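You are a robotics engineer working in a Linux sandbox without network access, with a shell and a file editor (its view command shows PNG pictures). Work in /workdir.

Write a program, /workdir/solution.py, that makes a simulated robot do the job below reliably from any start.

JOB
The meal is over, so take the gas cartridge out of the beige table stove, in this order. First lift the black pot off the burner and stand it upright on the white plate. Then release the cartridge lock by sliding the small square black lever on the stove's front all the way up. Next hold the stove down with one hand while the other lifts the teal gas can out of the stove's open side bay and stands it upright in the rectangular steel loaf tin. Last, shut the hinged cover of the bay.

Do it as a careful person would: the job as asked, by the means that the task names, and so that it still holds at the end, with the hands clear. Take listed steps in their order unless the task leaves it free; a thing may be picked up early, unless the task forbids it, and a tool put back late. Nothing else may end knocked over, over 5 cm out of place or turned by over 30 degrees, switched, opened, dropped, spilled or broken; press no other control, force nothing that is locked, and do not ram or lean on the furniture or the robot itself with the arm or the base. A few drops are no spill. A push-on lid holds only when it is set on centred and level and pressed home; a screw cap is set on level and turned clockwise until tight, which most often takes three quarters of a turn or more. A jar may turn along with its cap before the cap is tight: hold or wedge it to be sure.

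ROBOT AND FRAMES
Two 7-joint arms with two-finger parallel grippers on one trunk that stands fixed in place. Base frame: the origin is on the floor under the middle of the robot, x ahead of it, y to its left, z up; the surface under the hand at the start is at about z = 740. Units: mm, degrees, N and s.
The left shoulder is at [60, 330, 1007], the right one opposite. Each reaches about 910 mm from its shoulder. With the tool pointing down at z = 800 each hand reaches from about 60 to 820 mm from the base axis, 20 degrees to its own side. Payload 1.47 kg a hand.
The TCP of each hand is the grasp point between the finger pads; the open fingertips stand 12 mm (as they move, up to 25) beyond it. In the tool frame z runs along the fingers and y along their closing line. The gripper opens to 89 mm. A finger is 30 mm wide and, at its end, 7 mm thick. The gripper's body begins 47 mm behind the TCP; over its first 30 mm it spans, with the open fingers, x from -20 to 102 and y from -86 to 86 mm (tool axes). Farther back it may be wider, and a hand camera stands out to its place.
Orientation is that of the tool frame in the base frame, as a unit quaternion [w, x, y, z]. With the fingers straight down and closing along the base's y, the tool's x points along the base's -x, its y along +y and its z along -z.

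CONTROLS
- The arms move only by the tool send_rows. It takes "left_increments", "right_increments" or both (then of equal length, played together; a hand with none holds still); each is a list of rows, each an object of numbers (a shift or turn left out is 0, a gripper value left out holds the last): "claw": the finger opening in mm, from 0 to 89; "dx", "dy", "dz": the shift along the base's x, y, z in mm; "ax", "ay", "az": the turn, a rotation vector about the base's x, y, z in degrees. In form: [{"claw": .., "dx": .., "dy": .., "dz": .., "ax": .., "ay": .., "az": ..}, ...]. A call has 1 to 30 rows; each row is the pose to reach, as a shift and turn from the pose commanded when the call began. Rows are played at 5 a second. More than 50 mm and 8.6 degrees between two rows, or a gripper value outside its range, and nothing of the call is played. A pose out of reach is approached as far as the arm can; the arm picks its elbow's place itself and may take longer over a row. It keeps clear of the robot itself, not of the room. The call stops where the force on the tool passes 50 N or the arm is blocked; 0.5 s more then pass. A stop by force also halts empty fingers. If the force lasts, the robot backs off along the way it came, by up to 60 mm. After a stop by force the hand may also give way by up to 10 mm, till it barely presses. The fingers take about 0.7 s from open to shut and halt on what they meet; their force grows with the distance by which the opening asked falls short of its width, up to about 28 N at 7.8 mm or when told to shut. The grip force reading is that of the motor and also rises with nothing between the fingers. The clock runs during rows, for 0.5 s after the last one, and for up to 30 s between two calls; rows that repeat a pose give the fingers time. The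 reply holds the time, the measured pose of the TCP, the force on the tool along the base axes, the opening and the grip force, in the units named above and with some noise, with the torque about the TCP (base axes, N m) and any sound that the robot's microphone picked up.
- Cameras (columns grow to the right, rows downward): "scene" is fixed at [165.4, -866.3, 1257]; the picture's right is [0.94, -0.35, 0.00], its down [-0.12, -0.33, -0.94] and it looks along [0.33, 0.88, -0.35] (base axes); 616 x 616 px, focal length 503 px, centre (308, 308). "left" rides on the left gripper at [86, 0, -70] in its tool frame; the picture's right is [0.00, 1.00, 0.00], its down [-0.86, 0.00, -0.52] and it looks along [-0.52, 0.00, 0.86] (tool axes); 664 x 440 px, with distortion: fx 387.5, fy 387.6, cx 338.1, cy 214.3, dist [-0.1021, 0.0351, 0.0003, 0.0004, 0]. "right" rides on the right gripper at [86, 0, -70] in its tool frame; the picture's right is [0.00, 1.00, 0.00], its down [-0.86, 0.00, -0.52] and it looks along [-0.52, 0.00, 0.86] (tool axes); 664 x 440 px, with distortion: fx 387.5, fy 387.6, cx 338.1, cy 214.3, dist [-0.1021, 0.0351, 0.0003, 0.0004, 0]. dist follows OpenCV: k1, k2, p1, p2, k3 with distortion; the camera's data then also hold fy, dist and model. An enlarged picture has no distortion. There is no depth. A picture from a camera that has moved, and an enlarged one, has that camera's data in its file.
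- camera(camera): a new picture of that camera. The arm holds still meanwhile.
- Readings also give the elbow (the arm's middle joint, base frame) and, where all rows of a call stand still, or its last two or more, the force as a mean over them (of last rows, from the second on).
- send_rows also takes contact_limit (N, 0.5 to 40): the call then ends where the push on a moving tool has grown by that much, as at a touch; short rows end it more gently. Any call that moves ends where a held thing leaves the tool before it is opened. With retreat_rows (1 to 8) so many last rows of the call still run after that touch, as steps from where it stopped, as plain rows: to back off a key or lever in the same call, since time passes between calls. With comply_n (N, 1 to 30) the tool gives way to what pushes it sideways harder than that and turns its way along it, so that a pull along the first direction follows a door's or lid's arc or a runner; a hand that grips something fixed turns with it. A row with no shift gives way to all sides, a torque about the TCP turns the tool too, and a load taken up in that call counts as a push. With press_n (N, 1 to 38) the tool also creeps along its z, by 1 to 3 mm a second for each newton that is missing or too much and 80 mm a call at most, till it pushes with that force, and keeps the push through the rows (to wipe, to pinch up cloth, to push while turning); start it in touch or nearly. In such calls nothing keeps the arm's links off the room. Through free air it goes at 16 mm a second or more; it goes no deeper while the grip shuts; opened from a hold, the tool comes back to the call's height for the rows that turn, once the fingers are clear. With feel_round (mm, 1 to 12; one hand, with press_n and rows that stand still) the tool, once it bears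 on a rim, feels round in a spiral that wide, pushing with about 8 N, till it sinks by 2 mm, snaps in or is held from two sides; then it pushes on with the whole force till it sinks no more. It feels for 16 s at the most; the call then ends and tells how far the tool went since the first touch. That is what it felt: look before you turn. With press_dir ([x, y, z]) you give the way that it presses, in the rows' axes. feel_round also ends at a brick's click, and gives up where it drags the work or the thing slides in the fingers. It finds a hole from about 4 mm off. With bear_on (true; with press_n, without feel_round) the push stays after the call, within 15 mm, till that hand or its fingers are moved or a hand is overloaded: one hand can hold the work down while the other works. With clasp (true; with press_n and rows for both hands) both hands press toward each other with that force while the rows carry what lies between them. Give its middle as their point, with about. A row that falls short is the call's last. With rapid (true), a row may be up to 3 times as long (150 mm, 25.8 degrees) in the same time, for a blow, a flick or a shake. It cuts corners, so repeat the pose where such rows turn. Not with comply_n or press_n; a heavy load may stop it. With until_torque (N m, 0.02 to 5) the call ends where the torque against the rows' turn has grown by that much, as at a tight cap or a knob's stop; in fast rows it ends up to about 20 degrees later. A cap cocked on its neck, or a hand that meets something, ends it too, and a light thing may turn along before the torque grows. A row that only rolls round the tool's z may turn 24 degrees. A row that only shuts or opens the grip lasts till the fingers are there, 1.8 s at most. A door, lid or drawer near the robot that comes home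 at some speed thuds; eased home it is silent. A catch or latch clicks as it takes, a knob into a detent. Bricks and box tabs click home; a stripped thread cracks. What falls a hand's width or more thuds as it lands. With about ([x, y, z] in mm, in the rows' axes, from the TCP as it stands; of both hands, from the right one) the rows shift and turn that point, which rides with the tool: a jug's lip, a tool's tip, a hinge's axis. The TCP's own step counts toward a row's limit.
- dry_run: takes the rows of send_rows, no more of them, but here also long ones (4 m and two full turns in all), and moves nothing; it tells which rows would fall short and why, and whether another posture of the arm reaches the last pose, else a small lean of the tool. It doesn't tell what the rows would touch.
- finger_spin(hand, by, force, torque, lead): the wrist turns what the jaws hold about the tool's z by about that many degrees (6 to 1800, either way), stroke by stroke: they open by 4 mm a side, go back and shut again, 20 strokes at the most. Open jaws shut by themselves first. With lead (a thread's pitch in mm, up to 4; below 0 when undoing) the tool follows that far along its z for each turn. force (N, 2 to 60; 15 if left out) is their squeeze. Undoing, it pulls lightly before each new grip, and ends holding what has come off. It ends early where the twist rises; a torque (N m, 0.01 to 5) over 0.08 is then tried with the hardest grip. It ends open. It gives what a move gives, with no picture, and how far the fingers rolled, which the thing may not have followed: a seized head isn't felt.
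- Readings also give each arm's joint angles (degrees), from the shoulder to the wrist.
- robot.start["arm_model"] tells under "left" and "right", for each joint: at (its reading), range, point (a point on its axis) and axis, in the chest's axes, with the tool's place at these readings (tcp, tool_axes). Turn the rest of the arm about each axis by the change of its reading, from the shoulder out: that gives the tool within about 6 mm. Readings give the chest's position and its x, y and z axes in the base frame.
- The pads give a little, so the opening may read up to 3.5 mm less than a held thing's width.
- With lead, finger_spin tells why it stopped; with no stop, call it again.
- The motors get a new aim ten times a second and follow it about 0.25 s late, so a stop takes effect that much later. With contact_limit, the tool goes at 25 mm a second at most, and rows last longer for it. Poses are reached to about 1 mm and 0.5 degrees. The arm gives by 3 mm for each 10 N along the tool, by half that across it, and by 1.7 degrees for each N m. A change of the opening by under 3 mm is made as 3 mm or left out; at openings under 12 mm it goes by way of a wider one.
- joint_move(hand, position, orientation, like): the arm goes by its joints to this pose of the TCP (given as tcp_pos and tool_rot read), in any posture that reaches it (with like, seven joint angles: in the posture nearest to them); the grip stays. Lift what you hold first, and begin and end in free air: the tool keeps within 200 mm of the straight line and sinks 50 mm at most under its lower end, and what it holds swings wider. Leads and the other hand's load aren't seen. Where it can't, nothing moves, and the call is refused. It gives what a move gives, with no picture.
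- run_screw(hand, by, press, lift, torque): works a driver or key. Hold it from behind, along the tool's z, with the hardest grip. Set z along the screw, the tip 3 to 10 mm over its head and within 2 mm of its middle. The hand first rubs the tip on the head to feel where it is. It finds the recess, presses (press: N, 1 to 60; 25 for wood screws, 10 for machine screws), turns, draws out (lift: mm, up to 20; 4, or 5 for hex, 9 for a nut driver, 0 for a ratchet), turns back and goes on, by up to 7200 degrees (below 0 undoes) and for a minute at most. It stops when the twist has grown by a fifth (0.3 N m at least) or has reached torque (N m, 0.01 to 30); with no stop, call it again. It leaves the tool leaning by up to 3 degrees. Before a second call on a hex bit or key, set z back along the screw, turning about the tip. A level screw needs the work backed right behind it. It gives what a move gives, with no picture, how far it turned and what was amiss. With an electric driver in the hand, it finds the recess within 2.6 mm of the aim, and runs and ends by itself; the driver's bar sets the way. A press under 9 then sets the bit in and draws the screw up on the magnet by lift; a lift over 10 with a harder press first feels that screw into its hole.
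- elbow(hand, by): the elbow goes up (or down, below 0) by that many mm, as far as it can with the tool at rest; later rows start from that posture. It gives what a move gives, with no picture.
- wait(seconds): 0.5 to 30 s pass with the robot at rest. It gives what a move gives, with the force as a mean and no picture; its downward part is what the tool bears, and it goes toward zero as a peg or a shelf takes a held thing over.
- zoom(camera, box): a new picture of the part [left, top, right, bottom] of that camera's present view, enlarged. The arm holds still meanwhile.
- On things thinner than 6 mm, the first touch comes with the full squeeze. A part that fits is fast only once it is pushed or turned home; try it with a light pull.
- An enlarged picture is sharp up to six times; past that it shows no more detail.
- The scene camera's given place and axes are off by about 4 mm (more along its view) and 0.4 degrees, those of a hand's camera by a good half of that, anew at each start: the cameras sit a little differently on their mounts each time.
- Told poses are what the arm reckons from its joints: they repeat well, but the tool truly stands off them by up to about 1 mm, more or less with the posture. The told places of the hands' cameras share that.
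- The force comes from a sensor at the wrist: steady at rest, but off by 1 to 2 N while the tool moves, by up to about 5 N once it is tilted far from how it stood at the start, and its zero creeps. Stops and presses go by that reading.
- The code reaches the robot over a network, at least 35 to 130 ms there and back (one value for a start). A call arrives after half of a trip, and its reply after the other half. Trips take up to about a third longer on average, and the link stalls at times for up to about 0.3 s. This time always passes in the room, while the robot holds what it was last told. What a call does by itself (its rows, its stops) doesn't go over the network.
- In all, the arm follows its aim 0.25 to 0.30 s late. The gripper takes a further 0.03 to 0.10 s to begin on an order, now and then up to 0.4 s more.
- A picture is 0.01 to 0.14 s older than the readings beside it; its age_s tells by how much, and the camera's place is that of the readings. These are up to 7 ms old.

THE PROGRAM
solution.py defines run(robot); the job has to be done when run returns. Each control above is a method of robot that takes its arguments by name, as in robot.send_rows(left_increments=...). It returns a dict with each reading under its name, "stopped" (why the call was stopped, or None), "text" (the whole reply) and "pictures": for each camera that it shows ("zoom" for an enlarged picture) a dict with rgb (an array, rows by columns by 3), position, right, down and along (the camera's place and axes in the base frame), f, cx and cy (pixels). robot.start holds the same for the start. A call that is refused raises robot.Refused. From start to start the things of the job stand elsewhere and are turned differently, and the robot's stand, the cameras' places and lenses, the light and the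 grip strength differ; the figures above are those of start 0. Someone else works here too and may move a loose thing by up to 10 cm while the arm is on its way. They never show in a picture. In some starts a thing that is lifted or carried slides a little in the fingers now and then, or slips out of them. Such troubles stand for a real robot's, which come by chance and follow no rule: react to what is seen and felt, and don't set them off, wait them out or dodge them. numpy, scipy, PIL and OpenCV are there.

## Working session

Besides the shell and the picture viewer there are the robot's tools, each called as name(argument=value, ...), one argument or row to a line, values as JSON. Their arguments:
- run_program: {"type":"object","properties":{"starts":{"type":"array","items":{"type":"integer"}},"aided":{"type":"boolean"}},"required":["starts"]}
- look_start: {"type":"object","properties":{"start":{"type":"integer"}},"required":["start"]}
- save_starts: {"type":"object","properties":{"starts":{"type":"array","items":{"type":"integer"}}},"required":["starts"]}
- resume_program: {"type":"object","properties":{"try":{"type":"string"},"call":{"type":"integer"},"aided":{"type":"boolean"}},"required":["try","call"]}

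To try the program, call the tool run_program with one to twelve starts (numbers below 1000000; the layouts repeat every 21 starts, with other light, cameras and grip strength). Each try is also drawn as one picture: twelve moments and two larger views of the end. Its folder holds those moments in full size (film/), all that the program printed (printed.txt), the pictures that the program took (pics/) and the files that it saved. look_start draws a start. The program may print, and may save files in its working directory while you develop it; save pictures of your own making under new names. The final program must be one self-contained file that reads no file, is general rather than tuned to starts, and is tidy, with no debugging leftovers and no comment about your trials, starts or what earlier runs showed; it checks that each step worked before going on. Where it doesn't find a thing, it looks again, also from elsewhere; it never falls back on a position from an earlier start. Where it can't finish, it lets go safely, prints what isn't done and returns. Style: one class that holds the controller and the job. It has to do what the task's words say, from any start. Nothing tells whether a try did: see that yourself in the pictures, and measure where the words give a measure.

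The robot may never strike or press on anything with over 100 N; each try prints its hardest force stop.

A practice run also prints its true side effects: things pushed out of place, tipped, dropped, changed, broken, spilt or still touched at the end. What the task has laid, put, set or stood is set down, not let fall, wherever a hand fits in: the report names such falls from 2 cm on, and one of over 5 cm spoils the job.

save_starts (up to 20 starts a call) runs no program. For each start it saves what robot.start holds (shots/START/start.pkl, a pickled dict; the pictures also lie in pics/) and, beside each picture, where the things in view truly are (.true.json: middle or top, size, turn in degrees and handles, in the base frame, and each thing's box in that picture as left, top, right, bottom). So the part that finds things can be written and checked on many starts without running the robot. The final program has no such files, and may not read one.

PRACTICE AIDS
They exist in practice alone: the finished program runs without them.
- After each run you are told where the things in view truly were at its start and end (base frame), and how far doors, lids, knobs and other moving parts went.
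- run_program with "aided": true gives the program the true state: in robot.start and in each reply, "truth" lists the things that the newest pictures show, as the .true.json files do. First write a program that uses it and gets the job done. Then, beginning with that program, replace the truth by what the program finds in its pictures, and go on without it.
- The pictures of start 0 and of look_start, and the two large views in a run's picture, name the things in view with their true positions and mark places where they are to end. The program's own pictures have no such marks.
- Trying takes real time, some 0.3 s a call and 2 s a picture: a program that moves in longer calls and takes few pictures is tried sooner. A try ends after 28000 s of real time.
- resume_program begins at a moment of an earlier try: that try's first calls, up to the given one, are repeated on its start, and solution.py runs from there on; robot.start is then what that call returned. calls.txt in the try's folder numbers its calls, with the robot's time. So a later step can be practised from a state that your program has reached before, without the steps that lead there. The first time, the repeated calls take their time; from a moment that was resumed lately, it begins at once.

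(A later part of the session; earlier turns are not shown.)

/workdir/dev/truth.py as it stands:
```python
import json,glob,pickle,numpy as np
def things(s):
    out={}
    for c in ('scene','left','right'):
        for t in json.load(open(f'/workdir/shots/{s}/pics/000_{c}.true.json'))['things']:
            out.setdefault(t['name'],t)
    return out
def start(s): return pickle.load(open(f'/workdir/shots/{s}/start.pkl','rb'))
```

View /workdir/dev/scene0.png

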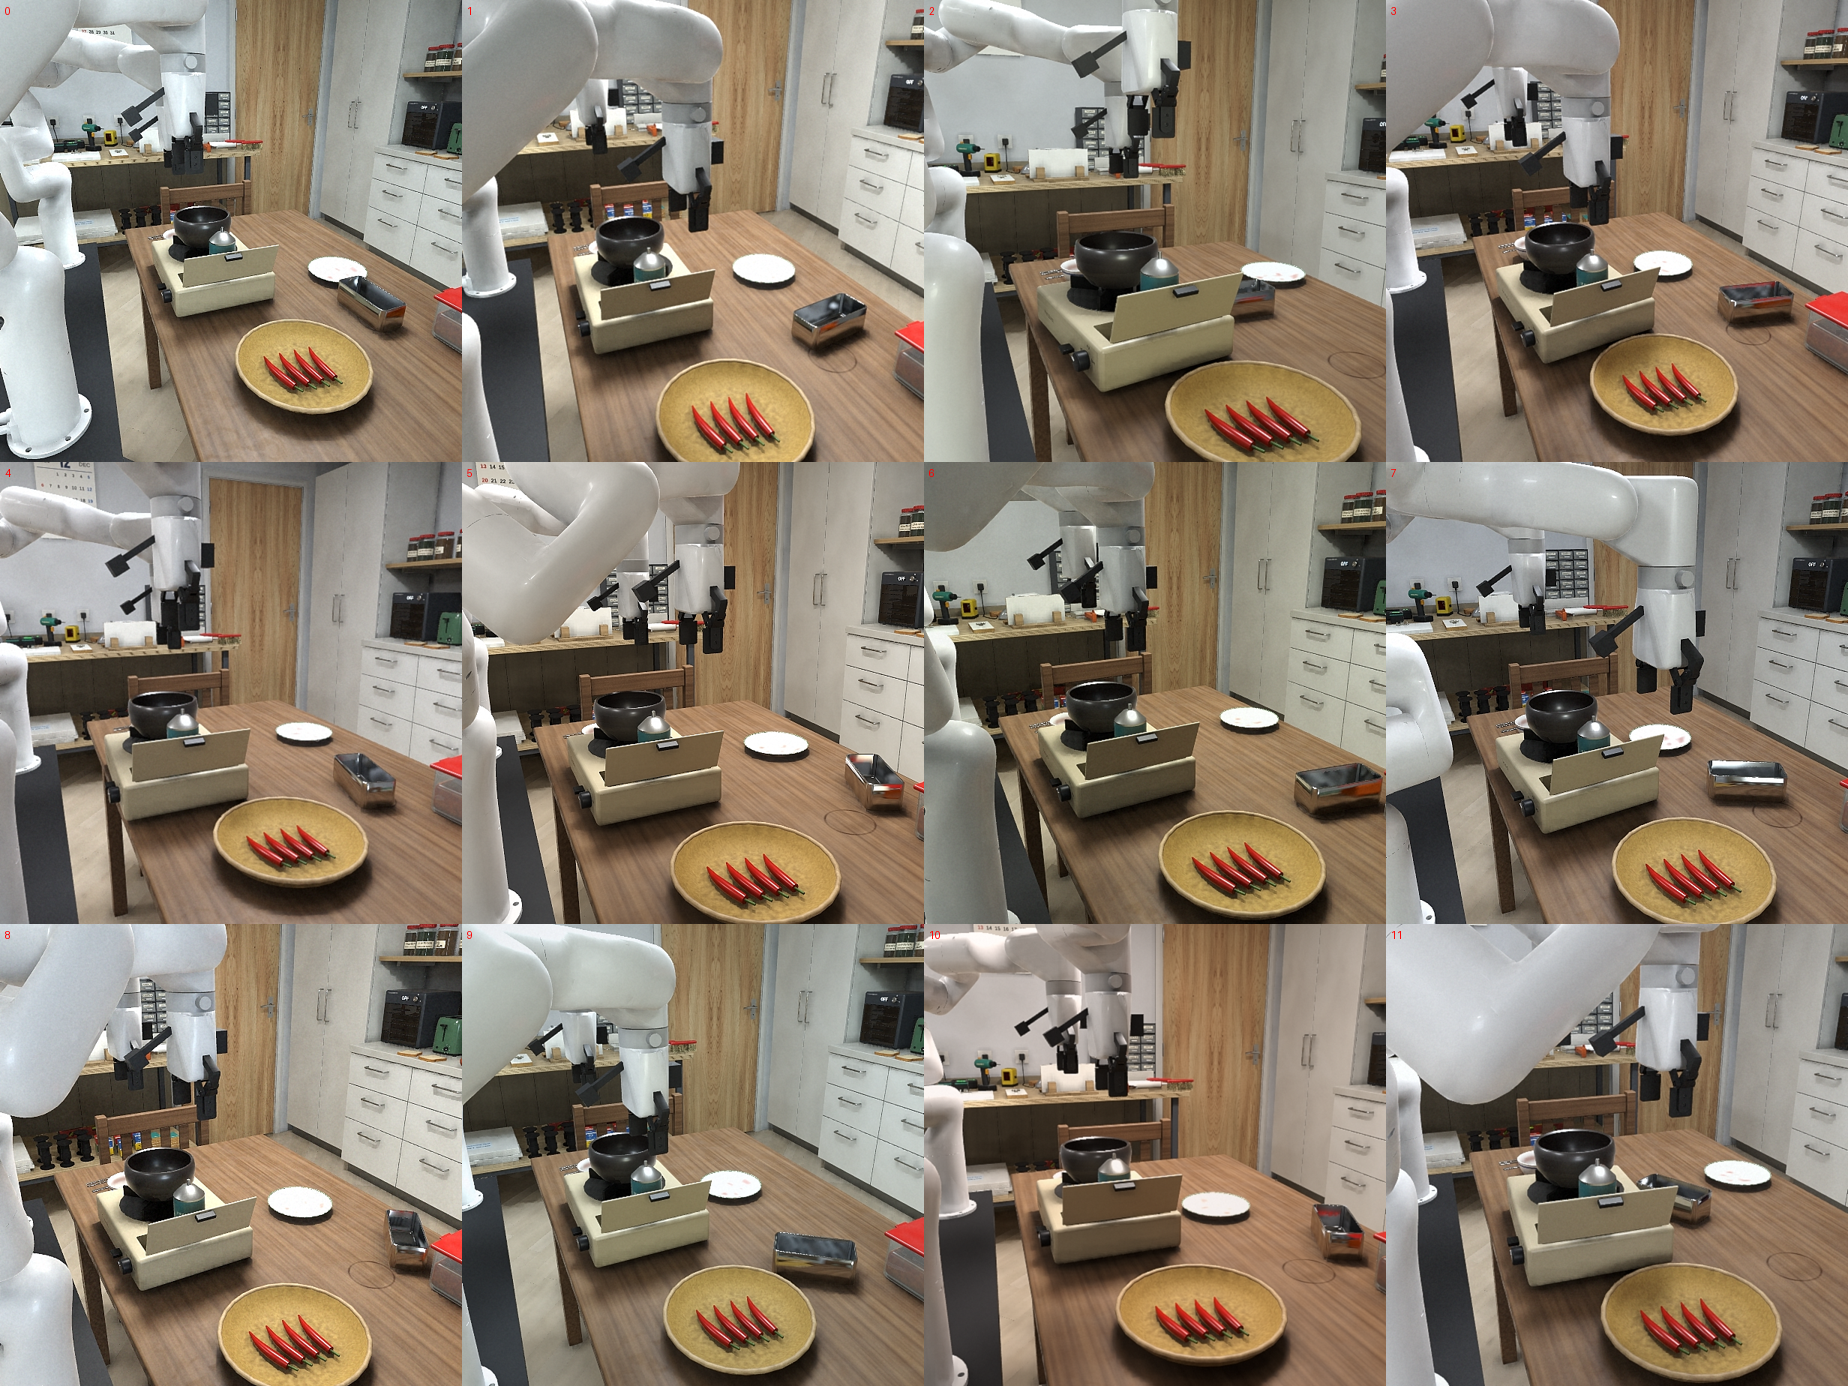

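```bash
cd /workdir; python3 -c "
import sys; sys.path.insert(0,'dev')
from truth import *
for s in range(40):
    T=things(s); d=start(s)
    g=lambda n: (T[n]['centre'][:2],T[n].get('yaw')) if n in T else None
    print(s,'stove',g('table gas stove'),'pot',g('earthenware pot')[0],'plate',g('lunch plate'),'tin',g('steel loaf tin'),'bowl',g('rice bowl') and g('rice bowl')[0],'bask',g('bamboo basket') and g('bamboo basket')[0], T['table gas stove']['foot_top_z'], T['gas can cover']['now'])
names=set()
for s in range(40): names|=set(things(s))
print(names)
" | sed 's/\.0//g'
```

```text
0 stove ([450, 50], -90) pot [450, 95] plate ([817, -47], 83) tin ([768, -244], 2) bowl [430, 300] bask [505, -370] [740, 848] 110
1 stove ([400, 100], -90) pot [400, 145] plate ([764, 134], 166) tin ([764, -155], -79) bowl [380, 350] bask [455, -320] [740, 848] 110
2 stove ([383, 17], -82) pot [377, 62] plate ([865, 219], 51) tin ([645, 48], -93) bowl [380, 350] bask [455, -320] [740, 848] 110
3 stove ([437, 5], -83) pot [432, 50] plate ([757, 133], -69) tin ([835, -169], -102) bowl [430, 350] bask [505, -320] [740, 848] 110
4 stove ([401, 89], -92) pot [402, 134] plate ([859, 222], 148) tin ([770, -143], 165) bowl [430, 400] bask [505, -270] [740, 848] 110
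5 stove ([400, 0], -90) pot [400, 45] plate ([796, 51], 32) tin ([842, -254], -24) bowl [380, 250] bask [455, -420] [740, 848] 110
6 stove ([400, 50], -90) pot [400, 95] plate ([875, 164], -8) tin ([762, -277], 80) bowl [380, 300] bask [455, -370] [740, 848] 110
7 stove ([437, -35], -86) pot [434, 10] plate ([728, 73], 59) tin ([764, -236], 61) bowl [430, 250] bask [505, -420] [740, 848] 110
8 stove ([400, 100], -90) pot [400, 145] plate ([758, 80], 51) tin ([847, -195], 141) bowl [380, 350] bask [455, -320] [740, 848] 110
9 stove ([450, 50], -90) pot [450, 95] plate ([748, 96], 96) tin ([723, -293], 52) bowl [430, 300] bask [505, -370] [740, 848] 110
10 stove ([400, 100], -90) pot [400, 145] plate ([691, 109], 173) tin ([845, -147], 153) bowl [380, 350] bask [455, -320] [740, 848] 110
11 stove ([393, 16], -93) pot [395, 61] plate ([857, 162], -36) tin ([616, 53], 30) bowl [380, 350] bask [455, -320] [740, 848] 110
12 stove ([450, 50], -90) pot [450, 95] plate ([779, 93], 169) tin ([868, -128], -31) bowl [430, 300] bask [505, -370] [740, 848] 110
13 stove ([337, 28], -86) pot [334, 73] plate ([606, 7], -76) tin ([872, -16], -175) bowl [380, 350] bask [455, -320] [740, 848] 110
14 stove ([400, 50], -90) pot [400, 95] plate ([803, 107], -21) tin ([767, -260], 109) bowl [380, 300] bask [455, -370] [740, 848] 110
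15 stove ([450, 100], -90) pot [450, 145] plate ([692, 224], -7) tin ([759, -98], -68) bowl [430, 350] bask None [740, 848] 110
16 stove ([428, 7], -94) pot [431, 52] plate ([872, 153], 89) tin ([755, -92], 152) bowl [380, 300] bask [455, -370] [740, 848] 110
17 stove ([450, 100], -90) pot [450, 145] plate ([764, 109], -11) tin ([818, -141], -128) bowl [430, 350] bask [505, -320] [740, 848] 110
18 stove ([500, 50], -90) pot [500, 95] plate ([751, 123], 84) tin ([783, -146], 148) bowl [480, 300] bask [555, -370] [740, 848] 110
19 stove ([444, 32], -92) pot [446, 77] plate ([720, 86], 111) tin ([757, -151], 23) bowl [430, 300] bask [505, -370] [740, 848] 110
20 stove ([413, -21], -87) pot [410, 24] plate ([810, -11], 178) tin ([838, -234], -156) bowl [380, 250] bask [455, -420] [740, 848] 110
21 stove ([450, 50], -90) pot [450, 95] plate ([817, -47], 83) tin ([768, -244], 2) bowl [430, 300] bask None [740, 848] 110
22 stove ([400, 100], -90) pot [400, 145] plate ([764, 134], 166) tin ([764, -155], -79) bowl [380, 350] bask [455, -320] [740, 848] 110
23 stove ([383, 17], -82) pot [377, 62] plate ([865, 219], 51) tin ([645, 48], -93) bowl [380, 350] bask [455, -320] [740, 848] 110
24 stove ([437, 5], -83) pot [432, 50] plate ([757, 133], -69) tin ([835, -169], -102) bowl [430, 350] bask [505, -320] [740, 848] 110
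25 stove ([401, 89], -92) pot [402, 134] plate ([859, 222], 148) tin ([770, -143], 165) bowl [430, 400] bask [505, -270] [740, 848] 110
26 stove ([400, 0], -90) pot [400, 45] plate ([796, 51], 32) tin ([842, -254], -24) bowl [380, 250] bask [455, -420] [740, 848] 110
27 stove ([400, 50], -90) pot [400, 95] plate ([875, 164], -8) tin ([762, -277], 80) bowl [380, 300] bask [455, -370] [740, 848] 110
28 stove ([437, -35], -86) pot [434, 10] plate ([728, 73], 59) tin ([764, -236], 61) bowl [430, 250] bask [505, -420] [740, 848] 110
29 stove ([400, 100], -90) pot [400, 145] plate ([758, 80], 51) tin ([847, -195], 141) bowl [380, 350] bask [455, -320] [740, 848] 110
30 stove ([450, 50], -90) pot [450, 95] plate ([748, 96], 96) tin ([723, -293], 52) bowl [430, 300] bask [505, -370] [740, 848] 110
31 stove ([400, 100], -90) pot [400, 145] plate ([691, 109], 173) tin ([845, -147], 153) bowl [380, 350] bask [455, -320] [740, 848] 110
32 stove ([393, 16], -93) pot [395, 61] plate ([857, 162], -36) tin ([616, 53], 30) bowl [380, 350] bask [455, -320] [740, 848] 110
33 stove ([450, 50], -90) pot [450, 95] plate ([779, 93], 169) tin ([868, -128], -31) bowl [430, 300] bask [505, -370] [740, 848] 110
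34 stove ([337, 28], -86) pot [334, 73] plate ([606, 7], -76) tin ([872, -16], -175) bowl [380, 350] bask [455, -320] [740, 848] 110
35 stove ([400, 50], -90) pot [400, 95] plate ([803, 107], -21) tin ([767, -260], 109) bowl [380, 300] bask [455, -370] [740, 848] 110
36 stove ([450, 100], -90) pot [450, 145] plate ([692, 224], -7) tin ([759, -98], -68) bowl [430, 350] bask [505, -320] [740, 848] 110
37 stove ([428, 7], -94) pot [431, 52] plate ([872, 153], 89) tin ([755, -92], 152) bowl [380, 300] bask [455, -370] [740, 848] 110
38 stove ([450, 100], -90) pot [450, 145] plate ([764, 109], -11) tin ([818, -141], -128) bowl [430, 350] bask [505, -320] [740, 848] 110
39 stove ([500, 50], -90) pot [500, 95] plate ([751, 123], 84) tin ([783, -146], 148) bowl [480, 300] bask [555, -370] [740, 848] 110
{'spoon', 'gas can claw', 'gas can cover', 'gas can lock lever', 'table gas stove', 'lunch plate', 'chopstick', 'bamboo basket', 'steel loaf tin', 'butane can', 'rice bowl', 'gas regulator pin', 'earthenware pot', 'table gas stove knob knob', 'chilli'}
```

```bash
cd /workdir; python3 -c "
from PIL import Image, ImageDraw
W=Image.new('RGB',(2*664,3*440))
for i,(s,c) in enumerate([(1,'left'),(1,'right'),(2,'right'),(8,'right'),(13,'left'),(10,'right')]):
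    im=Image.open(f'shots/{s}/pics/000_{c}.png').convert('RGB')
    ImageDraw.Draw(im).text((5,5),str(s)+c,fill=(255,0,0))
    W.paste(im,((i%2)*664,(i//2)*440))
W.save('dev/h.png')
"
```

```text
(no output)
```

View /workdir/dev/h.png

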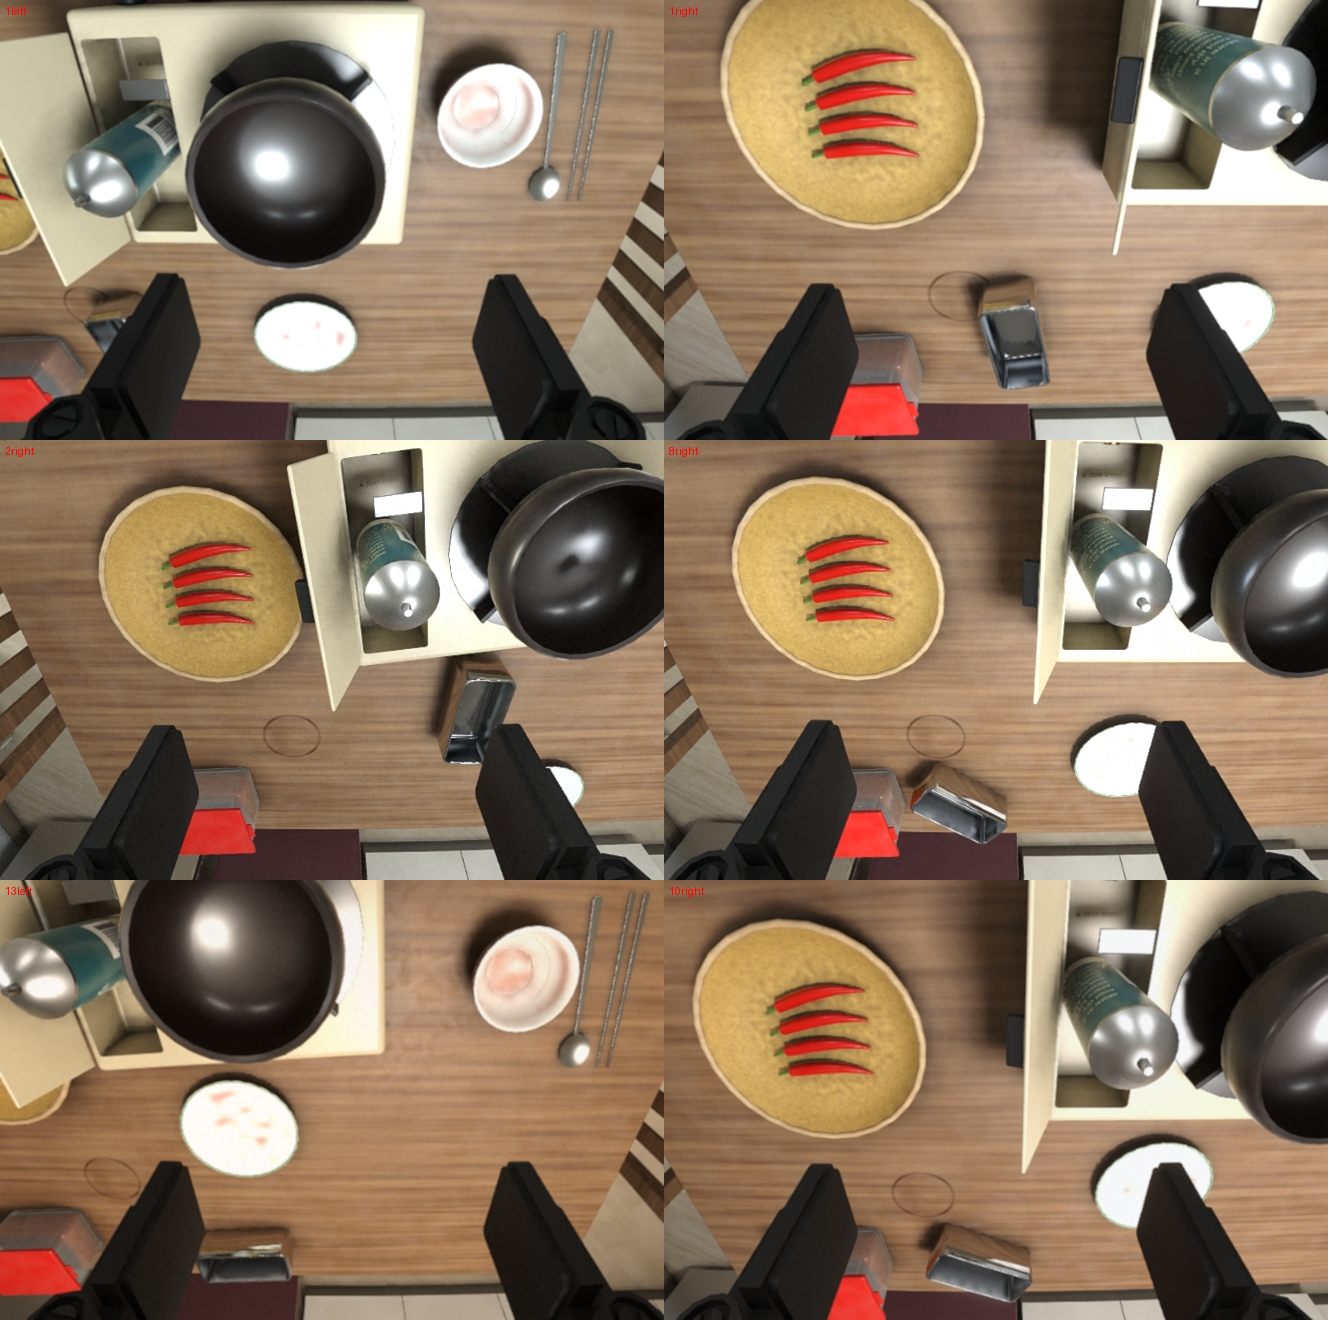

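```bash
cd /workdir; cat > dev/base.py <<'E'
import numpy as np, cv2, pickle
from scipy.spatial.transform import Rotation as Rot
def unit(v):
    v=np.asarray(v,float); return v/np.linalg.norm(v)
def rotv(axis,deg): return Rot.from_rotvec(unit(axis)*np.radians(deg)).as_matrix()
def Rz(d): return rotv([0,0,1],d)
def q2R(q): return Rot.from_quat([q[1],q[2],q[3],q[0]]).as_matrix()
def R2q(R):
    x,y,z,w=Rot.from_matrix(R).as_quat(); return [float(w),float(x),float(y),float(z)]
def tool(heading,tilt=0,roll=0):
    """fingers down, leaning out toward heading by tilt; roll 0: camera on the far (upper) side"""
    return Rz(heading)@rotv([0,1,0],-tilt)@np.diag([1.,-1,-1])@Rz(roll)
class Arm:
    def __init__(s,start,hand):
        m=start['arm_model'][hand]
        C=np.array(start['chest axes']).T; c=np.array(start['chest position'])
        s.at=np.array(m['at']); s.axis=np.array([unit(C@a) for a in m['axis']]); s.point=np.array(m['point'])@C.T+c
        s.tcp=C@m['tcp']+c; s.R0=C@np.array(m['tool_axes']).T; s.range=np.array(m['range'])
    def fk(s,q):
        R=np.eye(3); t=np.zeros(3); ax=[];pt=[]
        Rs=Rot.from_rotvec(s.axis*np.radians(np.asarray(q)-s.at)[:,None]).as_matrix()
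        for i in range(7):
            ax.append(R@s.axis[i]); pt.append(R@s.point[i]+t)
            t=t+R@(s.point[i]-Rs[i]@s.point[i]); R=R@Rs[i]
        return R@s.tcp+t,R@s.R0,np.array(ax),np.array(pt)
    def ik(s,p,R,q0,it=80):
        q=np.array(q0,float)
        for _ in range(it):
            tp,tR,ax,pt=s.fk(q)
            e=np.r_[p-tp,Rot.from_matrix(R@tR.T).as_rotvec()*300]
            if np.linalg.norm(e)<0.2: break
            J=np.vstack([np.cross(ax,tp-pt).T,ax.T*300])
            dq=J.T@np.linalg.solve(J@J.T+100*np.eye(6),e)
            dq*=min(1,0.3/np.abs(dq).max())
            q=np.clip(q+np.degrees(dq),s.range[:,0]+3,s.range[:,1]-3)
        return q,np.linalg.norm(e)
class Ctl:
    def __init__(s,robot):
        s.robot=robot; s.last=robot.start; s.n=0
        if 'arm_model' in robot.start: s.arm={h:Arm(robot.start,h) for h in('left','right')}
        s.truth={}
        s.note(robot.start)
    def note(s,r):
        if 'left_tcp_pos' in r: s.last={**s.last,**r}
        tr=r.get('truth') or []
        if isinstance(tr,dict): tr=tr.get('things',[])
        for t in tr: s.truth[t['name']]=t
        return r
    def pos(s,h): return np.array(s.last[h+'_tcp_pos'])
    def rot(s,h): return q2R(s.last[h+'_tool_rot'])
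    def show(s,h,tag=''):
        l=s.last
        print(tag,h,'t',l['t'],'p',l[h+'_tcp_pos'],'z',s.rot(h)[:,2].round(3),'F',l[h+'_ft_force'],'M',l[h+'_moment'],'w',l[h+'_width'],'g',l[h+'_finger_force'],'q',np.round(l[h+'_joint angles']).astype(int).tolist(),'STOP' if l['stopped'] else '',l['stopped'] or '')
    def move(s,h,p=None,R=None,claw=None,step=35,turn=7,hold=0,**kw):
        p0,R0=s.pos(h),s.rot(h)
        d=np.zeros(3) if p is None else np.asarray(p,float)-p0
        w=np.zeros(3) if R is None else Rot.from_matrix(R@R0.T).as_rotvec(degrees=True)
        n=int(max(1,np.ceil(np.linalg.norm(d)/step),np.ceil(np.linalg.norm(w)/turn)))
        k=min(n,30-hold)
        rows=[]
        for i in list(range(1,k+1))+[k]*hold:
            r=dict(zip(('dx','dy','dz','ax','ay','az'),map(float,np.r_[d,w]*i/n)))
            if claw is not None: r['claw']=float(claw)
            rows.append(r)
        r=s.note(s.robot.send_rows(**{h+'_increments':rows},**kw))
        if k<n and not r['stopped']: return s.move(h,p,R,claw,step,turn,hold,**kw)
        return r
    def jmove(s,h,p,R,like=None):
        kw={} if like is None else dict(like=[float(x) for x in like])
        return s.note(s.robot.joint_move(hand=h,position=[float(x) for x in p],orientation=R2q(R),**kw))
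    def pic(s,cam,name,box=None):
        r=s.note(s.robot.camera(camera=cam) if box is None else s.robot.zoom(camera=cam,box=[int(b) for b in box]))
        p=r['pictures'][cam if box is None else 'zoom']
        cv2.imwrite(name+'.png',p['rgb'][...,::-1]); pickle.dump(dict(p,truth=dict(s.truth),reading={k:v for k,v in s.last.items() if k not in('pictures','truth')}),open(name+'.pkl','wb'))
        return p
def project(p,X):
    X=np.atleast_2d(np.asarray(X,float))-p['position']
    z=X@p['along']; x=X@p['right']/z; y=X@p['down']/z
    if 'dist' in p and p['dist'] is not None:
        k1,k2,p1,p2,k3=p['dist']; r2=x*x+y*y; g=1+k1*r2+k2*r2*r2+k3*r2**3
        x,y=x*g+2*p1*x*y+p2*(r2+2*x*x),y*g+p1*(r2+2*y*y)+2*p2*x*y
    return np.stack([p['cx']+p['f']*x,p['cy']+p.get('fy',p['f'])*y],-1)
def ray(p,uv):
    uv=np.atleast_2d(np.asarray(uv,float))
    K=np.array([[p['f'],0,p['cx']],[0,p.get('fy',p['f']),p['cy']],[0,0,1]])
    n=cv2.undistortPoints(uv[:,None],K,np.array(p.get('dist',np.zeros(5)),float))[:,0]
    return n[:,:1]*p['right']+n[:,1:]*p['down']+p['along']
def onz(p,uv,z):
    d=ray(p,uv); return p['position']+d*((z-p['position'][2])/d[:,2:])
CAMP=np.array([86.,0,-70]); CAMZ=unit([-0.5163,0,0.8564])
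def aim(R,target,dist):
    """TCP so that the camera looks at target from dist"""
    return np.asarray(target,float)-R@CAMZ*dist-R@CAMP
E
cat > dev/e1.py <<'E'
def run(robot):
    c=Ctl(robot); T=c.truth
    print(list(robot.start.keys()))
    st=np.array(T['table gas stove']['centre']); 
    sc=robot.start['pictures']['scene']
    def zoomat(name,X,r):
        u,v=project(sc,X)[0]; c.pic('scene',name,[u-r,v-r,u+r,v+r])
    zoomat('z_lever',T['gas can lock lever']['centre'],52)
    zoomat('z_pot',T['earthenware pot']['centre'],60)
    zoomat('z_tin',T['steel loaf tin']['centre'],60)
    zoomat('z_grip',c.pos('right')+[-20,0,60],100)
    r=c.move('right',claw=0); print(r['text']); print(r.keys(), r['pictures'].keys())
    zoomat('z_grip0',c.pos('right')+[-20,0,60],100)
    c.move('left',[380,330,1100]); c.show('left')
    lv=np.array(T['gas can lock lever']['centre'])
    R=tool(0,10,180)
    c.move('right',aim(R,lv+[0,0,20],260),R,claw=89); c.show('right')
    c.pic('right','r_lever')
    R=tool(0,-31,180)
    c.move('right',[lv[0],lv[1],1100]); c.show('right')
    c.move('right',aim(R,lv+[20,0,0],330),R,claw=89); c.show('right')
    c.pic('right','r_lever2')
    c.move('right',[400,-200,1100],tool(0,0,180)); c.show('right')
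    tin=np.array(T['steel loaf tin']['centre'])
    R=tool(0,31,0)
    p=aim(R,tin,330)
    q,e=c.arm['right'].ik(p,R,[0,20,0,100,0,50,0]); print(q,e)
    try:
        r=c.jmove('right',p,R,q); print(r['text'])
    except robot.Refused as e: print('refused',e)
    c.pic('right','r_tin')
    zoomat('z_grip1',c.pos('right')+[-20,0,60],100)
    pl=np.array(T['lunch plate']['centre'])
    R=tool(-20,31,0)
    p=aim(R,pl,330)
    q,e=c.arm['left'].ik(p,R,[20,20,0,100,0,50,0]); print(q,e)
    try:
        r=c.jmove('left',p,R,q); print(r['text'])
    except robot.Refused as e: print('refused',e)
    c.pic('left','l_plate')
E
cat dev/base.py dev/e1.py > solution.py; python3 -c "
import sys; sys.path.insert(0,'dev')
from truth import *; from base import *
d=start(1)
for h in ('left','right'):
    a=Arm(d,h); print(a.fk(a.at)[0], d[h+'_tcp_pos'])
    p,R,ax,pt=a.fk(np.zeros(7)); print(p.round(),R.round(2),ax.round(2),pt.round(),sep='\n')
"
```

```text
[ 344.22528  186.83768 1122.     ] [344.0, 186.9, 1121.8]
[ -41.  330. 1889.]
[[-1.  0. -0.]
 [-0. -1.  0.]
 [-0.  0.  1.]]
[[ 0.  0. -1.]
 [-0.  1.  0.]
 [ 0. -0. -1.]
 [-0.  1. -0.]
 [ 0.  0. -1.]
 [-0.  1.  0.]
 [ 0. -0. -1.]]
[[  60.  330. 1007.]
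 [  60.  330. 1007.]
 [  60.  330. 1300.]
 [ 112.  330. 1300.]
 [  35.  330. 1643.]
 [  35.  330. 1643.]
 [ -41.  330. 1740.]]
[ 428.66996 -174.8286  1071.2    ] [428.4, -174.6, 1070.9]
[ -41. -330. 1889.]
[[-1.  0. -0.]
 [-0. -1.  0.]
 [-0.  0.  1.]]
[[ 0.  0.  1.]
 [-0.  1.  0.]
 [-0.  0.  1.]
 [-0.  1. -0.]
 [-0. -0.  1.]
 [-0.  1. -0.]
 [-0.  0.  1.]]
[[  60. -330. 1007.]
 [  60. -330. 1007.]
 [  60. -330. 1300.]
 [ 113. -330. 1300.]
 [  35. -330. 1643.]
 [  35. -330. 1643.]
 [ -41. -330. 1740.]]
```

run_program(
  starts=[1],
  aided=true,
)

```text
start 1: the program ran to its end; ended at 23 s after 18 calls; force stops 0; side effects: none; picture: runs/003_start1/film.png
truly, at the start (base frame, mm): earthenware pot middle [400.0, 145.0, 887.0], turned 90.0 degrees; lunch plate middle [764.0, 134.0, 751.0], turned 166.0 degrees; gas can lock lever middle [258.0, 53.0, 774.0], slid to 25.0 (shut 0.0, open 25.0); table gas stove middle [400.0, 100.0, 794.0], turned -90.0 degrees; butane can middle [402.0, -16.0, 844.0], turned 90.0 degrees; steel loaf tin middle [764.0, -155.0, 770.0], turned -79.0 degrees; gas can cover middle [403.0, -78.0, 870.0], turned to 110.0 degrees (shut 0.0, open 110.0); gas can claw middle [344.0, -4.0, 818.0], slid to 50.0 (shut 0.0, open 50.0); bamboo basket middle [455.0, -320.0, 758.0], turned 90.0 degrees; chilli middle [409.0, -310.0, 752.0], turned 102.0 degrees; chilli middle [440.0, -312.0, 752.0], turned 98.0 degrees; chilli middle [470.0, -314.0, 752.0], turned 94.0 degrees; chilli middle [500.0, -316.0, 752.0], turned 90.0 degrees; table gas stove knob knob middle [259.0, -15.0, 783.0], turned to 0.0 degrees (shut 0.0, open 150.0); rice bowl middle [380.0, 350.0, 768.0], turned 90.0 degrees
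truly, at the end (base frame, mm): earthenware pot middle [400.0, 145.0, 887.0], turned 90.0 degrees; lunch plate middle [764.0, 134.0, 751.0], turned 166.0 degrees; gas can lock lever middle [258.0, 53.0, 774.0], slid to 25.0 (shut 0.0, open 25.0); table gas stove middle [400.0, 100.0, 794.0], turned -90.0 degrees; butane can middle [402.0, -16.0, 844.0], turned 90.0 degrees; steel loaf tin middle [764.0, -155.0, 770.0], turned -79.0 degrees; gas can cover middle [403.0, -78.0, 870.0], turned to 110.0 degrees (shut 0.0, open 110.0); box lid middle [850.0, -376.0, 835.0], turned 95.0 degrees; fresh kimchi tub middle [850.0, -380.0, 785.0], turned 95.0 degrees; chilli middle [500.0, -316.0, 752.0], turned 90.0 degrees; chilli middle [470.0, -314.0, 752.0], turned 94.0 degrees; bamboo basket middle [455.0, -320.0, 758.0], turned 90.0 degrees; chilli middle [440.0, -312.0, 752.0], turned 98.0 degrees; chilli middle [409.0, -310.0, 752.0], turned 102.0 degrees
truly, parts that move: gas can lock lever slides from 0 (shut) to 25 (open) mm: 25 at the start, 25 to 25 on the way, 25 at the end; gas can cover turns from 0 (shut) to 110 (open) degrees: 110 at the start, 110 to 110 on the way, 110 at the end; gas can claw slides from 0 (shut) to 50 (open) mm: 50 at the start, 50 to 50 on the way, 50 at the end; table gas stove knob knob turns from 0 (shut) to 150 (open) degrees: 0 at the start, 0 to 0 on the way, 0 at the end
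ngles', 'right_elbow', "right joints allow a turn about the tool's z of", 'chest position', 'chest axes', 'truth', 'pictures']) dict_keys([])
 left t 4.0 p [380.1, 330.4, 1100.0] z [ 0.    -0.002 -1.   ] F [-0.2, -0.4, -0.1] M [0.05, -0.02, 0.0] w 88.8 g 0.0 q [54, -41, -35, 122, -22, 93, -155]  
 right t 7.7 p [184.9, 52.9, 937.0] z [ 0.171 -0.002 -0.985] F [0.3, -0.5, -0.2] M [0.08, 0.02, 0.01] w 88.8 g 0.0 q [94, -13, -17, 136, -16, 55, -94]  
 right t 10.5 p [257.2, 53.6, 1099.0] z [ 0.171 -0.002 -0.985] F [-0.1, -0.1, 0.0] M [0.03, -0.02, 0.0] w 88.8 g 0.1 q [92, -13, -21, 109, -14, 80, -107]  
 right t 12.3 p [315.4, 53.0, 999.8] z [-0.511  0.009 -0.859] F [0.8, 0.7, -0.8] M [-0.09, 0.16, 0.06] w 88.8 g 0.1 q [76, 16, -36, 95, 29, 97, -144]  
 right t 14.9 p [399.8, -200.5, 1099.8] z [-0.006 -0.008 -1.   ] F [0.1, -0.1, 0.4] M [0.01, 0.03, 0.0] w 88.8 g 0.0 q [71, -29, -37, 116, -17, 89, -142]  
[ 16.5392105   22.54038409  -0.2591371   94.30548374 -14.78954757
  34.08716819  26.4792156 ] 0.0801148158670111
t: 19.1
left_tcp_pos: [380.2, 330.1, 1100.0]
left_tool_rot: [0.0, 0.0, 1.0, 0.0]
left_ft_force: [0.1, 0.0, -0.2]
left_moment: [0.01, 0.02, -0.01]
left_width: 88.8
left_finger_force: 0.0
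left_joint angles: [54.0, -40.7, -35.2, 121.9, -22.1, 93.0, -155.3]
left_elbow: [-8.9, 476.0, 1257.0]
right_tcp_pos: [726.6, -155.5, 994.8]
right_tool_rot: [-0.001, 0.963, 0.0, 0.268]
right_ft_force: [-0.2, -0.4, -0.3]
right_moment: [0.06, -0.06, 0.03]
right_width: 88.8
right_finger_force: 0.1
right_joint angles: [17.3, 22.5, -1.2, 94.5, -14.2, 33.7, 26.1]
right_elbow: [213.9, -282.8, 1258.1]
chest position: [0.1, -0.1, 1007.2]
chest axes: [[1.0, 0.0, 0.0], [0.0, 1.0, 0.0], [0.0, 0.0, 1.0]]
[14.32870483 23.91102178  0.68066972 96.10931513  4.87942187 29.17942336
 -8.75757229] 0.006356552061055627
t: 23.1
left_tcp_pos: [729.1, 146.6, 977.4]
left_tool_rot: [0.045, 0.95, -0.165, 0.262]
left_ft_force: [0.0, 0.2, -0.5]
left_moment: [-0.03, -0.05, -0.01]
left_width: 88.8
left_finger_force: 0.0
left_joint angles: [14.4, 23.9, 0.6, 95.9, 4.4, 29.5, -8.1]
left_elbow: [221.0, 288.2, 1253.9]
right_tcp_pos: [726.4, -155.3, 995.3]
right_tool_rot: [0.0, 0.963, 0.001, 0.268]
right_ft_force: [-0.2, -0.4, 0.0]
right_moment: [0.06, -0.04, 0.02]
right_width: 88.8
right_finger_force: 0.0
right_joint angles: [17.3, 22.5, -1.2, 94.5, -14.2, 33.7, 26.0]
right_elbow: [213.9, -282.8, 1258.1]
chest position: [0.1, -0.1, 1007.2]
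chest axes: [[1.0, 0.0, 0.0], [0.0, 1.0, 0.0], [0.0, 0.0, 1.0]]
```

```bash
cd /workdir; ls runs/003_start1 runs/003_start1/*/ | head -70; head -30 runs/003_start1/printed.txt | cut -c1-600; cat runs/003_start1/calls.txt | head -8 | cut -c1-200; cat > dev/mont.py <<'E'
import sys
from PIL import Image, ImageDraw
def mont(files,out,cols=3,w=600):
    ims=[Image.open(f).convert('RGB') for f in files]
    ims=[i.resize((w,int(i.height*w/i.width)),Image.LANCZOS) for i in ims]
    rows=[ims[i:i+cols] for i in range(0,len(ims),cols)]
    H=[max(i.height for i in r) for r in rows]
    W=Image.new('RGB',(cols*w,sum(H))); y=0;k=0
    for r,h in zip(rows,H):
        for j,i in enumerate(r):
            ImageDraw.Draw(i).text((3,3),files[k][-40:],fill=(255,0,255)); k+=1
            W.paste(i,(j*w,y))
        y+=h
    W.save(out)
if __name__=='__main__': mont(sys.argv[3:],'/workdir/dev/m.png',int(sys.argv[1]),int(sys.argv[2]))
E
cd runs/003_start1; D=$(dirname $(find . -name z_lever.png)); python3 ../../dev/mont.py 3 560 $D/z_lever.png $D/z_pot.png $D/z_tin.png $D/z_grip.png $D/z_grip0.png $D/z_grip1.png $D/r_lever.png $D/r_lever2.png $D/r_tin.png
```

```text
runs/003_start1:
calls.txt
film
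film.png
l_plate.pkl
l_plate.png
pics
printed.txt
r_lever.pkl
r_lever.png
r_lever2.pkl
r_lever2.png
r_tin.pkl
r_tin.png
solution.py
z_grip.pkl
z_grip.png
z_grip0.pkl
z_grip0.png
z_grip1.pkl
z_grip1.png
z_lever.pkl
z_lever.png
z_pot.pkl
z_pot.png
z_tin.pkl
z_tin.png

runs/003_start1/film/:
00_0s.png
01_0s.png
02_8s.png
03_8s.png
04_8s.png
05_15s.png
06_15s.png
07_23s.png
08_23s.png
09_23s.png
10_23s.png
11_23s.png

runs/003_start1/pics/:
000_left.json
000_left.png
000_right.json
000_right.png
000_scene.json
000_scene.png
001_zoom.json
001_zoom.png
002_zoom.json
002_zoom.png
003_zoom.json
003_zoom.png
004_zoom.json
004_zoom.png
006_zoom.json
006_zoom.png
010_right.json
010_right.png
013_right.json
013_right.png
017_right.json
017_right.png
018_zoom.json
018_zoom.png
021_left.json
021_left.png
['stopped', 'text', 't', 'left_tcp_pos', 'left_tool_rot', 'left_ft_force', 'left_moment', 'left_width', 'left_finger_force', 'left_joint angles', 'left_elbow', 'right_tcp_pos', 'right_tool_rot', 'right_ft_force', 'right_moment', 'right_width', 'right_finger_force', 'right_joint angles', 'right_elbow', 'chest position', 'chest axes', 'truth', 'pictures', 'arm_model']
t: 2.0
left_tcp_pos: [344.0, 186.9, 1121.8]
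left_tool_rot: [0.0, 0.0, 1.0, 0.0]
left_ft_force: [0.0, 0.1, 0.1]
left_mean force: [0.01, 0.02, -0.02]
left_moment: [-0.01, 0.0, 0.0]
left_width: 88.8
left_finger_force: 0.0
left_joint angles: [60.5, -33.3, -22.8, 118.7, -12.3, 92.4, -139.3]
left_elbow: [18.2, 445.1, 1277.8]
right_tcp_pos: [428.3, -174.8, 1071.0]
right_tool_rot: [0.0, 0.0, 1.0, 0.0]
right_ft_force: [-0.1, 0.1, 0.0]
right_mean force: [-0.02, 0.04, -0.08]
right_moment: [-0.01, -0.02, 0.0]
right_width: 0.0
right_finger_force: 16.2
right_joint angles: [83.7, -26.0, -48.6, 115.0, -19.4, 83.2, -139.5]
right_elbow: [87.9, -431.2, 1286.0]
right joints allow a turn about the tool's z of: [330.0, -80.0]
chest position: [0.1, -0.1, 1007.2]
chest axes: [[1.0, 0.0, 0.0], [0.0, 1.0, 0.0], [0.0, 0.0, 1.0]]
dict_keys(['stopped', 'text', 't', 'left_tcp_pos', 'left_tool_rot', 'left_ft_force', 'left_mean force', 'left_moment', 'left_width', 'left_finger_force', 'left_joint angles', 'left_elbow', 'right_tcp_pos', 'right_tool_rot', 'right_ft_force', 'right_mean force', 'right_moment', 'right_width', 'right_finger_force', 'right_joint angles', 'right_elbow', "right joints allow a turn about the tool's z of", 'chest position', 'chest axes', 'truth', 'pictures']) dict_keys([])
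 left t 4.0 p [380.1, 330.4, 1100.0] z [ 0.    -0.002 -1.   ] F [-0.2, -0.4, -0.1] M [0.05, -0.02, 0.0] w 88.8 g 0.0 q [54, -41, -35, 122, -22, 93, -155]  
 right t 7.7 p [184.9, 52.9, 937.0] z [ 0.171 -0.002 -0.985] F [0.3, -0.5, -0.2] M [0.08, 0.02, 0.01] w 88.8 g 0.0 q [94, -13, -17, 136, -16, 55, -94]  
 right t 10.5 p [257.2, 53.6, 1099.0] z [ 0.171 -0.002 -0.985] F [-0.1, -0.1, 0.0] M [0.03, -0.02, 0.0] w 88.8 g 0.1 q [92, -13, -21, 109, -14, 80, -107]  
 right t 12.3 p [315.4, 53.0, 999.8] z [-0.511  0.009 -0.859] F [0.8, 0.7, -0.8] M [-0.09, 0.16, 0.06] w 88.8 g 0.1 q [76, 16, -36, 95, 29, 97, -144]  
 right t 14.9 p [399.8, -200.5, 1099.8] z [-0.006 -0.008 -1.   ] F [0.1, -0.1, 0.4] M [0.01, 0.03, 0.0] w 88.8 g 0.0 q [71, -29, -37, 116, -17, 89, -142]  
[ 16.5392105   22.54038409  -0.2591371   94.30548374 -14.78954757
1 0.1 s zoom
2 0.2 s zoom
3 0.4 s zoom
4 0.6 s zoom
5 2.0 s send_rows
6 2.1 s zoom
7 4.0 s send_rows
8 7.7 s send_rows
```

View /workdir/dev/m.png

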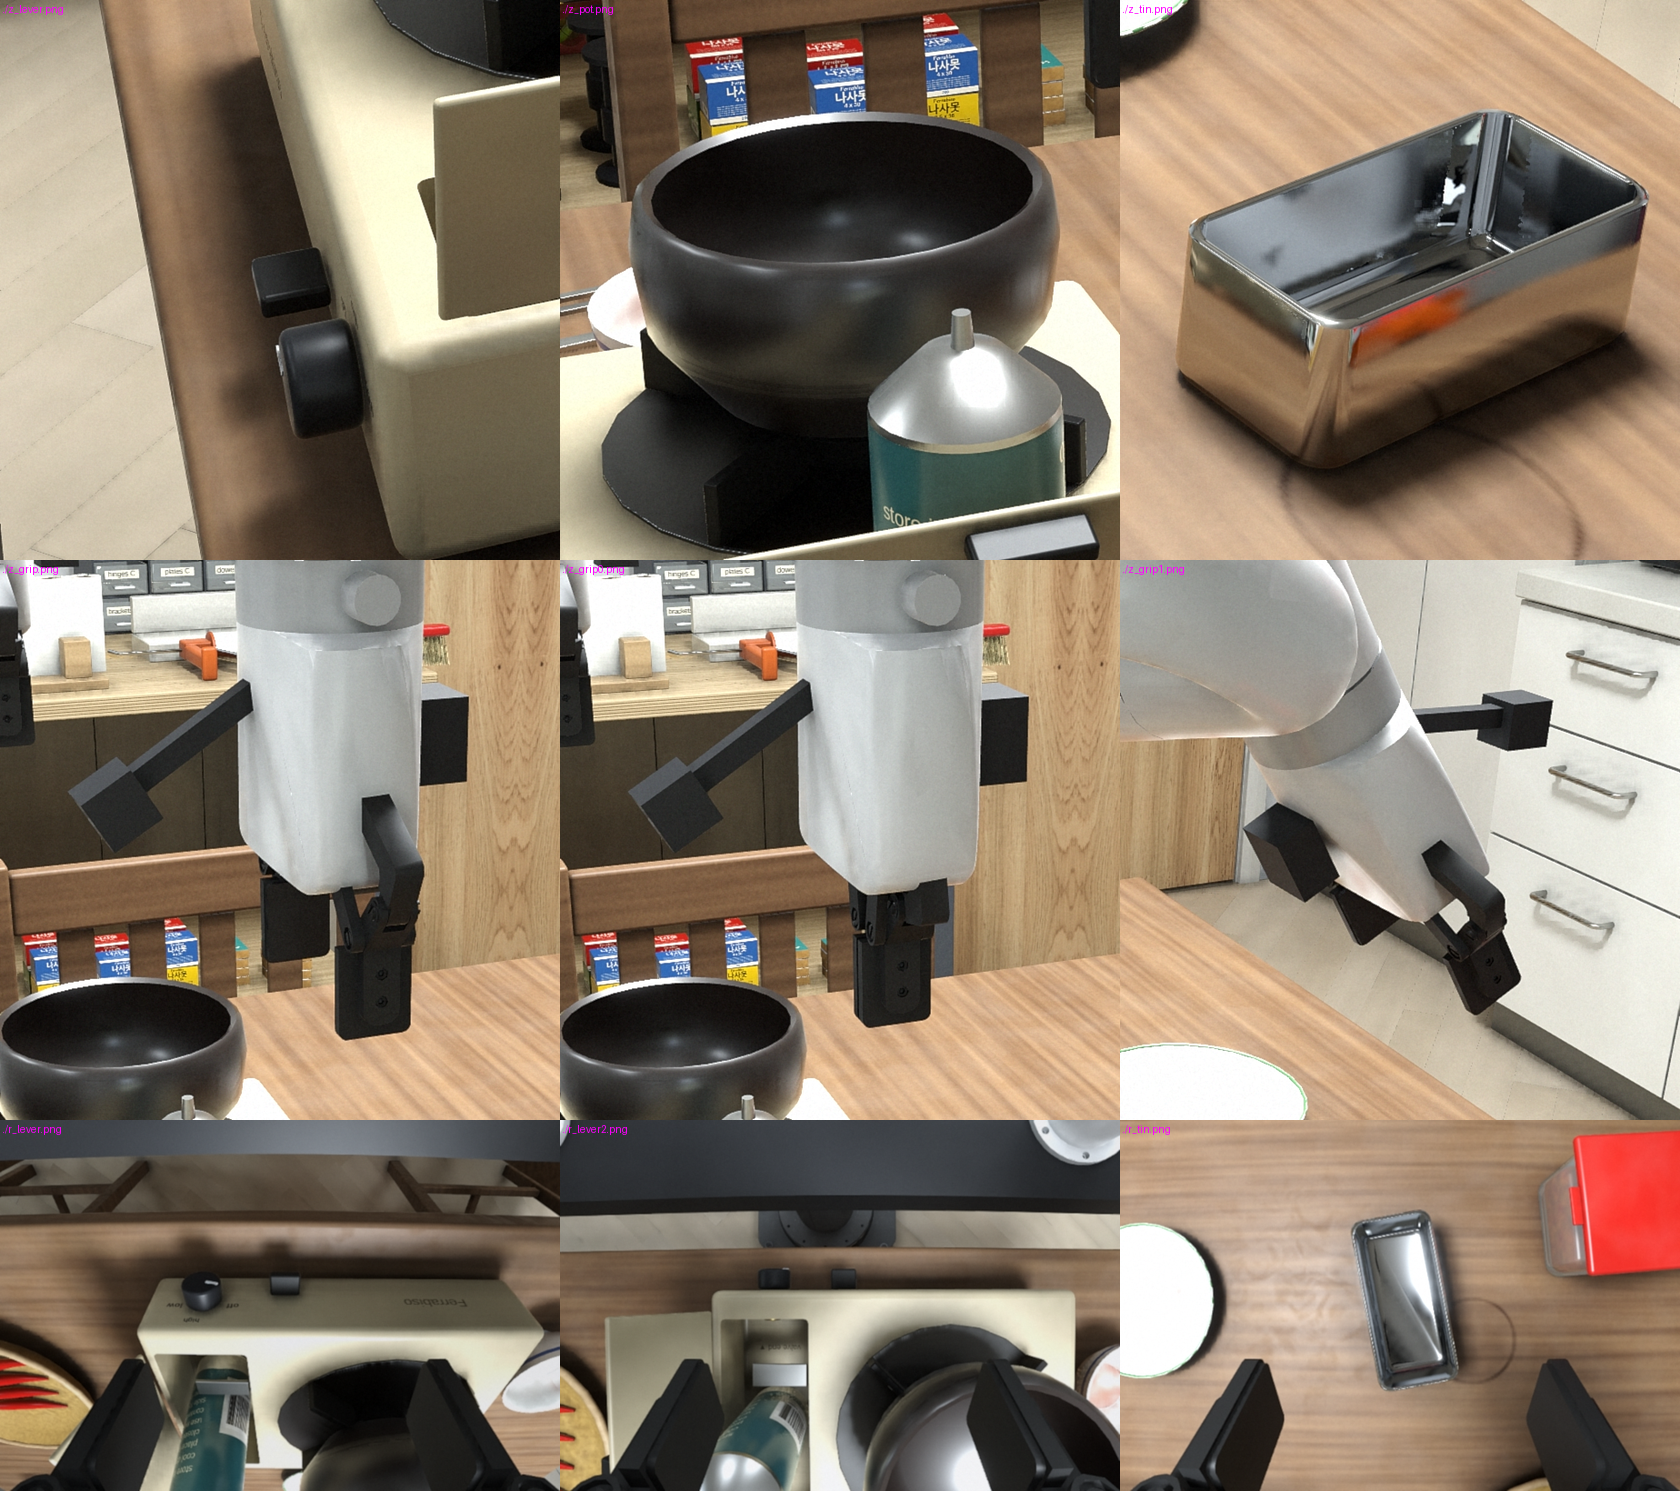

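```bash
cd /workdir; cat > dev/meas.py <<'E'
import sys; sys.path.insert(0,'/workdir/dev')
from base import *
D='/workdir/runs/003_start1/'
def L(n): return pickle.load(open(D+n+'.pkl','rb'))
p=L('z_pot'); print({k:v for k,v in p.items() if k not in('rgb','truth','reading')},p['rgb'].shape)
def draw(p,curves,scale=1,crop=None):
    im=cv2.resize(p['rgb'][...,::-1].copy(),None,fx=scale,fy=scale,interpolation=cv2.INTER_CUBIC)
    for c,col in curves:
        for u in (project(p,c)+0.5)*scale-0.5: cv2.circle(im,(int(round(u[0])),int(round(u[1]))),1,col,-1)
    return im if crop is None else im[crop[1]*scale:crop[3]*scale,crop[0]*scale:crop[2]*scale]
a=np.radians(np.arange(0,360,6))
circ=lambda x,y,z,r: np.c_[x+r*np.cos(a),y+r*np.sin(a),0*a+z]
def rect(c,yaw,w,l,z,n=12):
    t=np.linspace(-1,1,n); P=np.r_[np.c_[t*w/2,0*t+l/2],np.c_[t*w/2,0*t-l/2],np.c_[0*t+w/2,t*l/2],np.c_[0*t-w/2,t*l/2]]
    return np.c_[P,0*P[:,0]+z]@Rz(yaw).T+[c[0],c[1],0]
i1=draw(p,[(circ(400,145,926,78),(0,0,255)),(circ(400,145,926,70),(0,255,0)),(circ(402,-16,902,32),(0,255,255)),(circ(402,-16,937,3.5),(0,255,255)),(circ(400,145,848,50),(255,0,255))])
p=L('r_tin'); i2=draw(p,[(rect([764,-155],-79,75,160,800),(0,0,255)),(rect([764,-155],-79,69,154,800),(0,255,0))],3,(240,90,445,335))
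p=L('r_lever2'); i3=draw(p,[(rect([400,100],0,260,330,825,30),(0,0,255)),(rect([258,53],0,24,24,782,4),(0,255,0)),(rect([400,-16],0,204,72,825),(0,255,0))],3,(120,150,400,395))
p=L('l_plate'); i4=draw(p,[(circ(764,134,763,85),(0,0,255))],3,(220,100,460,335))
for i,im in enumerate([i1,i2,i3,i4]): cv2.imwrite(f'/workdir/dev/t{i}.png',im)
E
python3 dev/meas.py; python3 dev/mont.py 2 760 dev/t[0-3].png
```

```text
{'position': array([ 198.8, -811.1, 1322.6]), 'right': array([ 0.9346, -0.3558,  0.    ]), 'down': array([-0.137 , -0.3599, -0.9229]), 'along': array([ 0.3283,  0.8625, -0.3851]), 'f': 3014.5, 'cx': 744.3, 'cy': 225.9, 'age_s': 0.075} (616, 616, 3)
```

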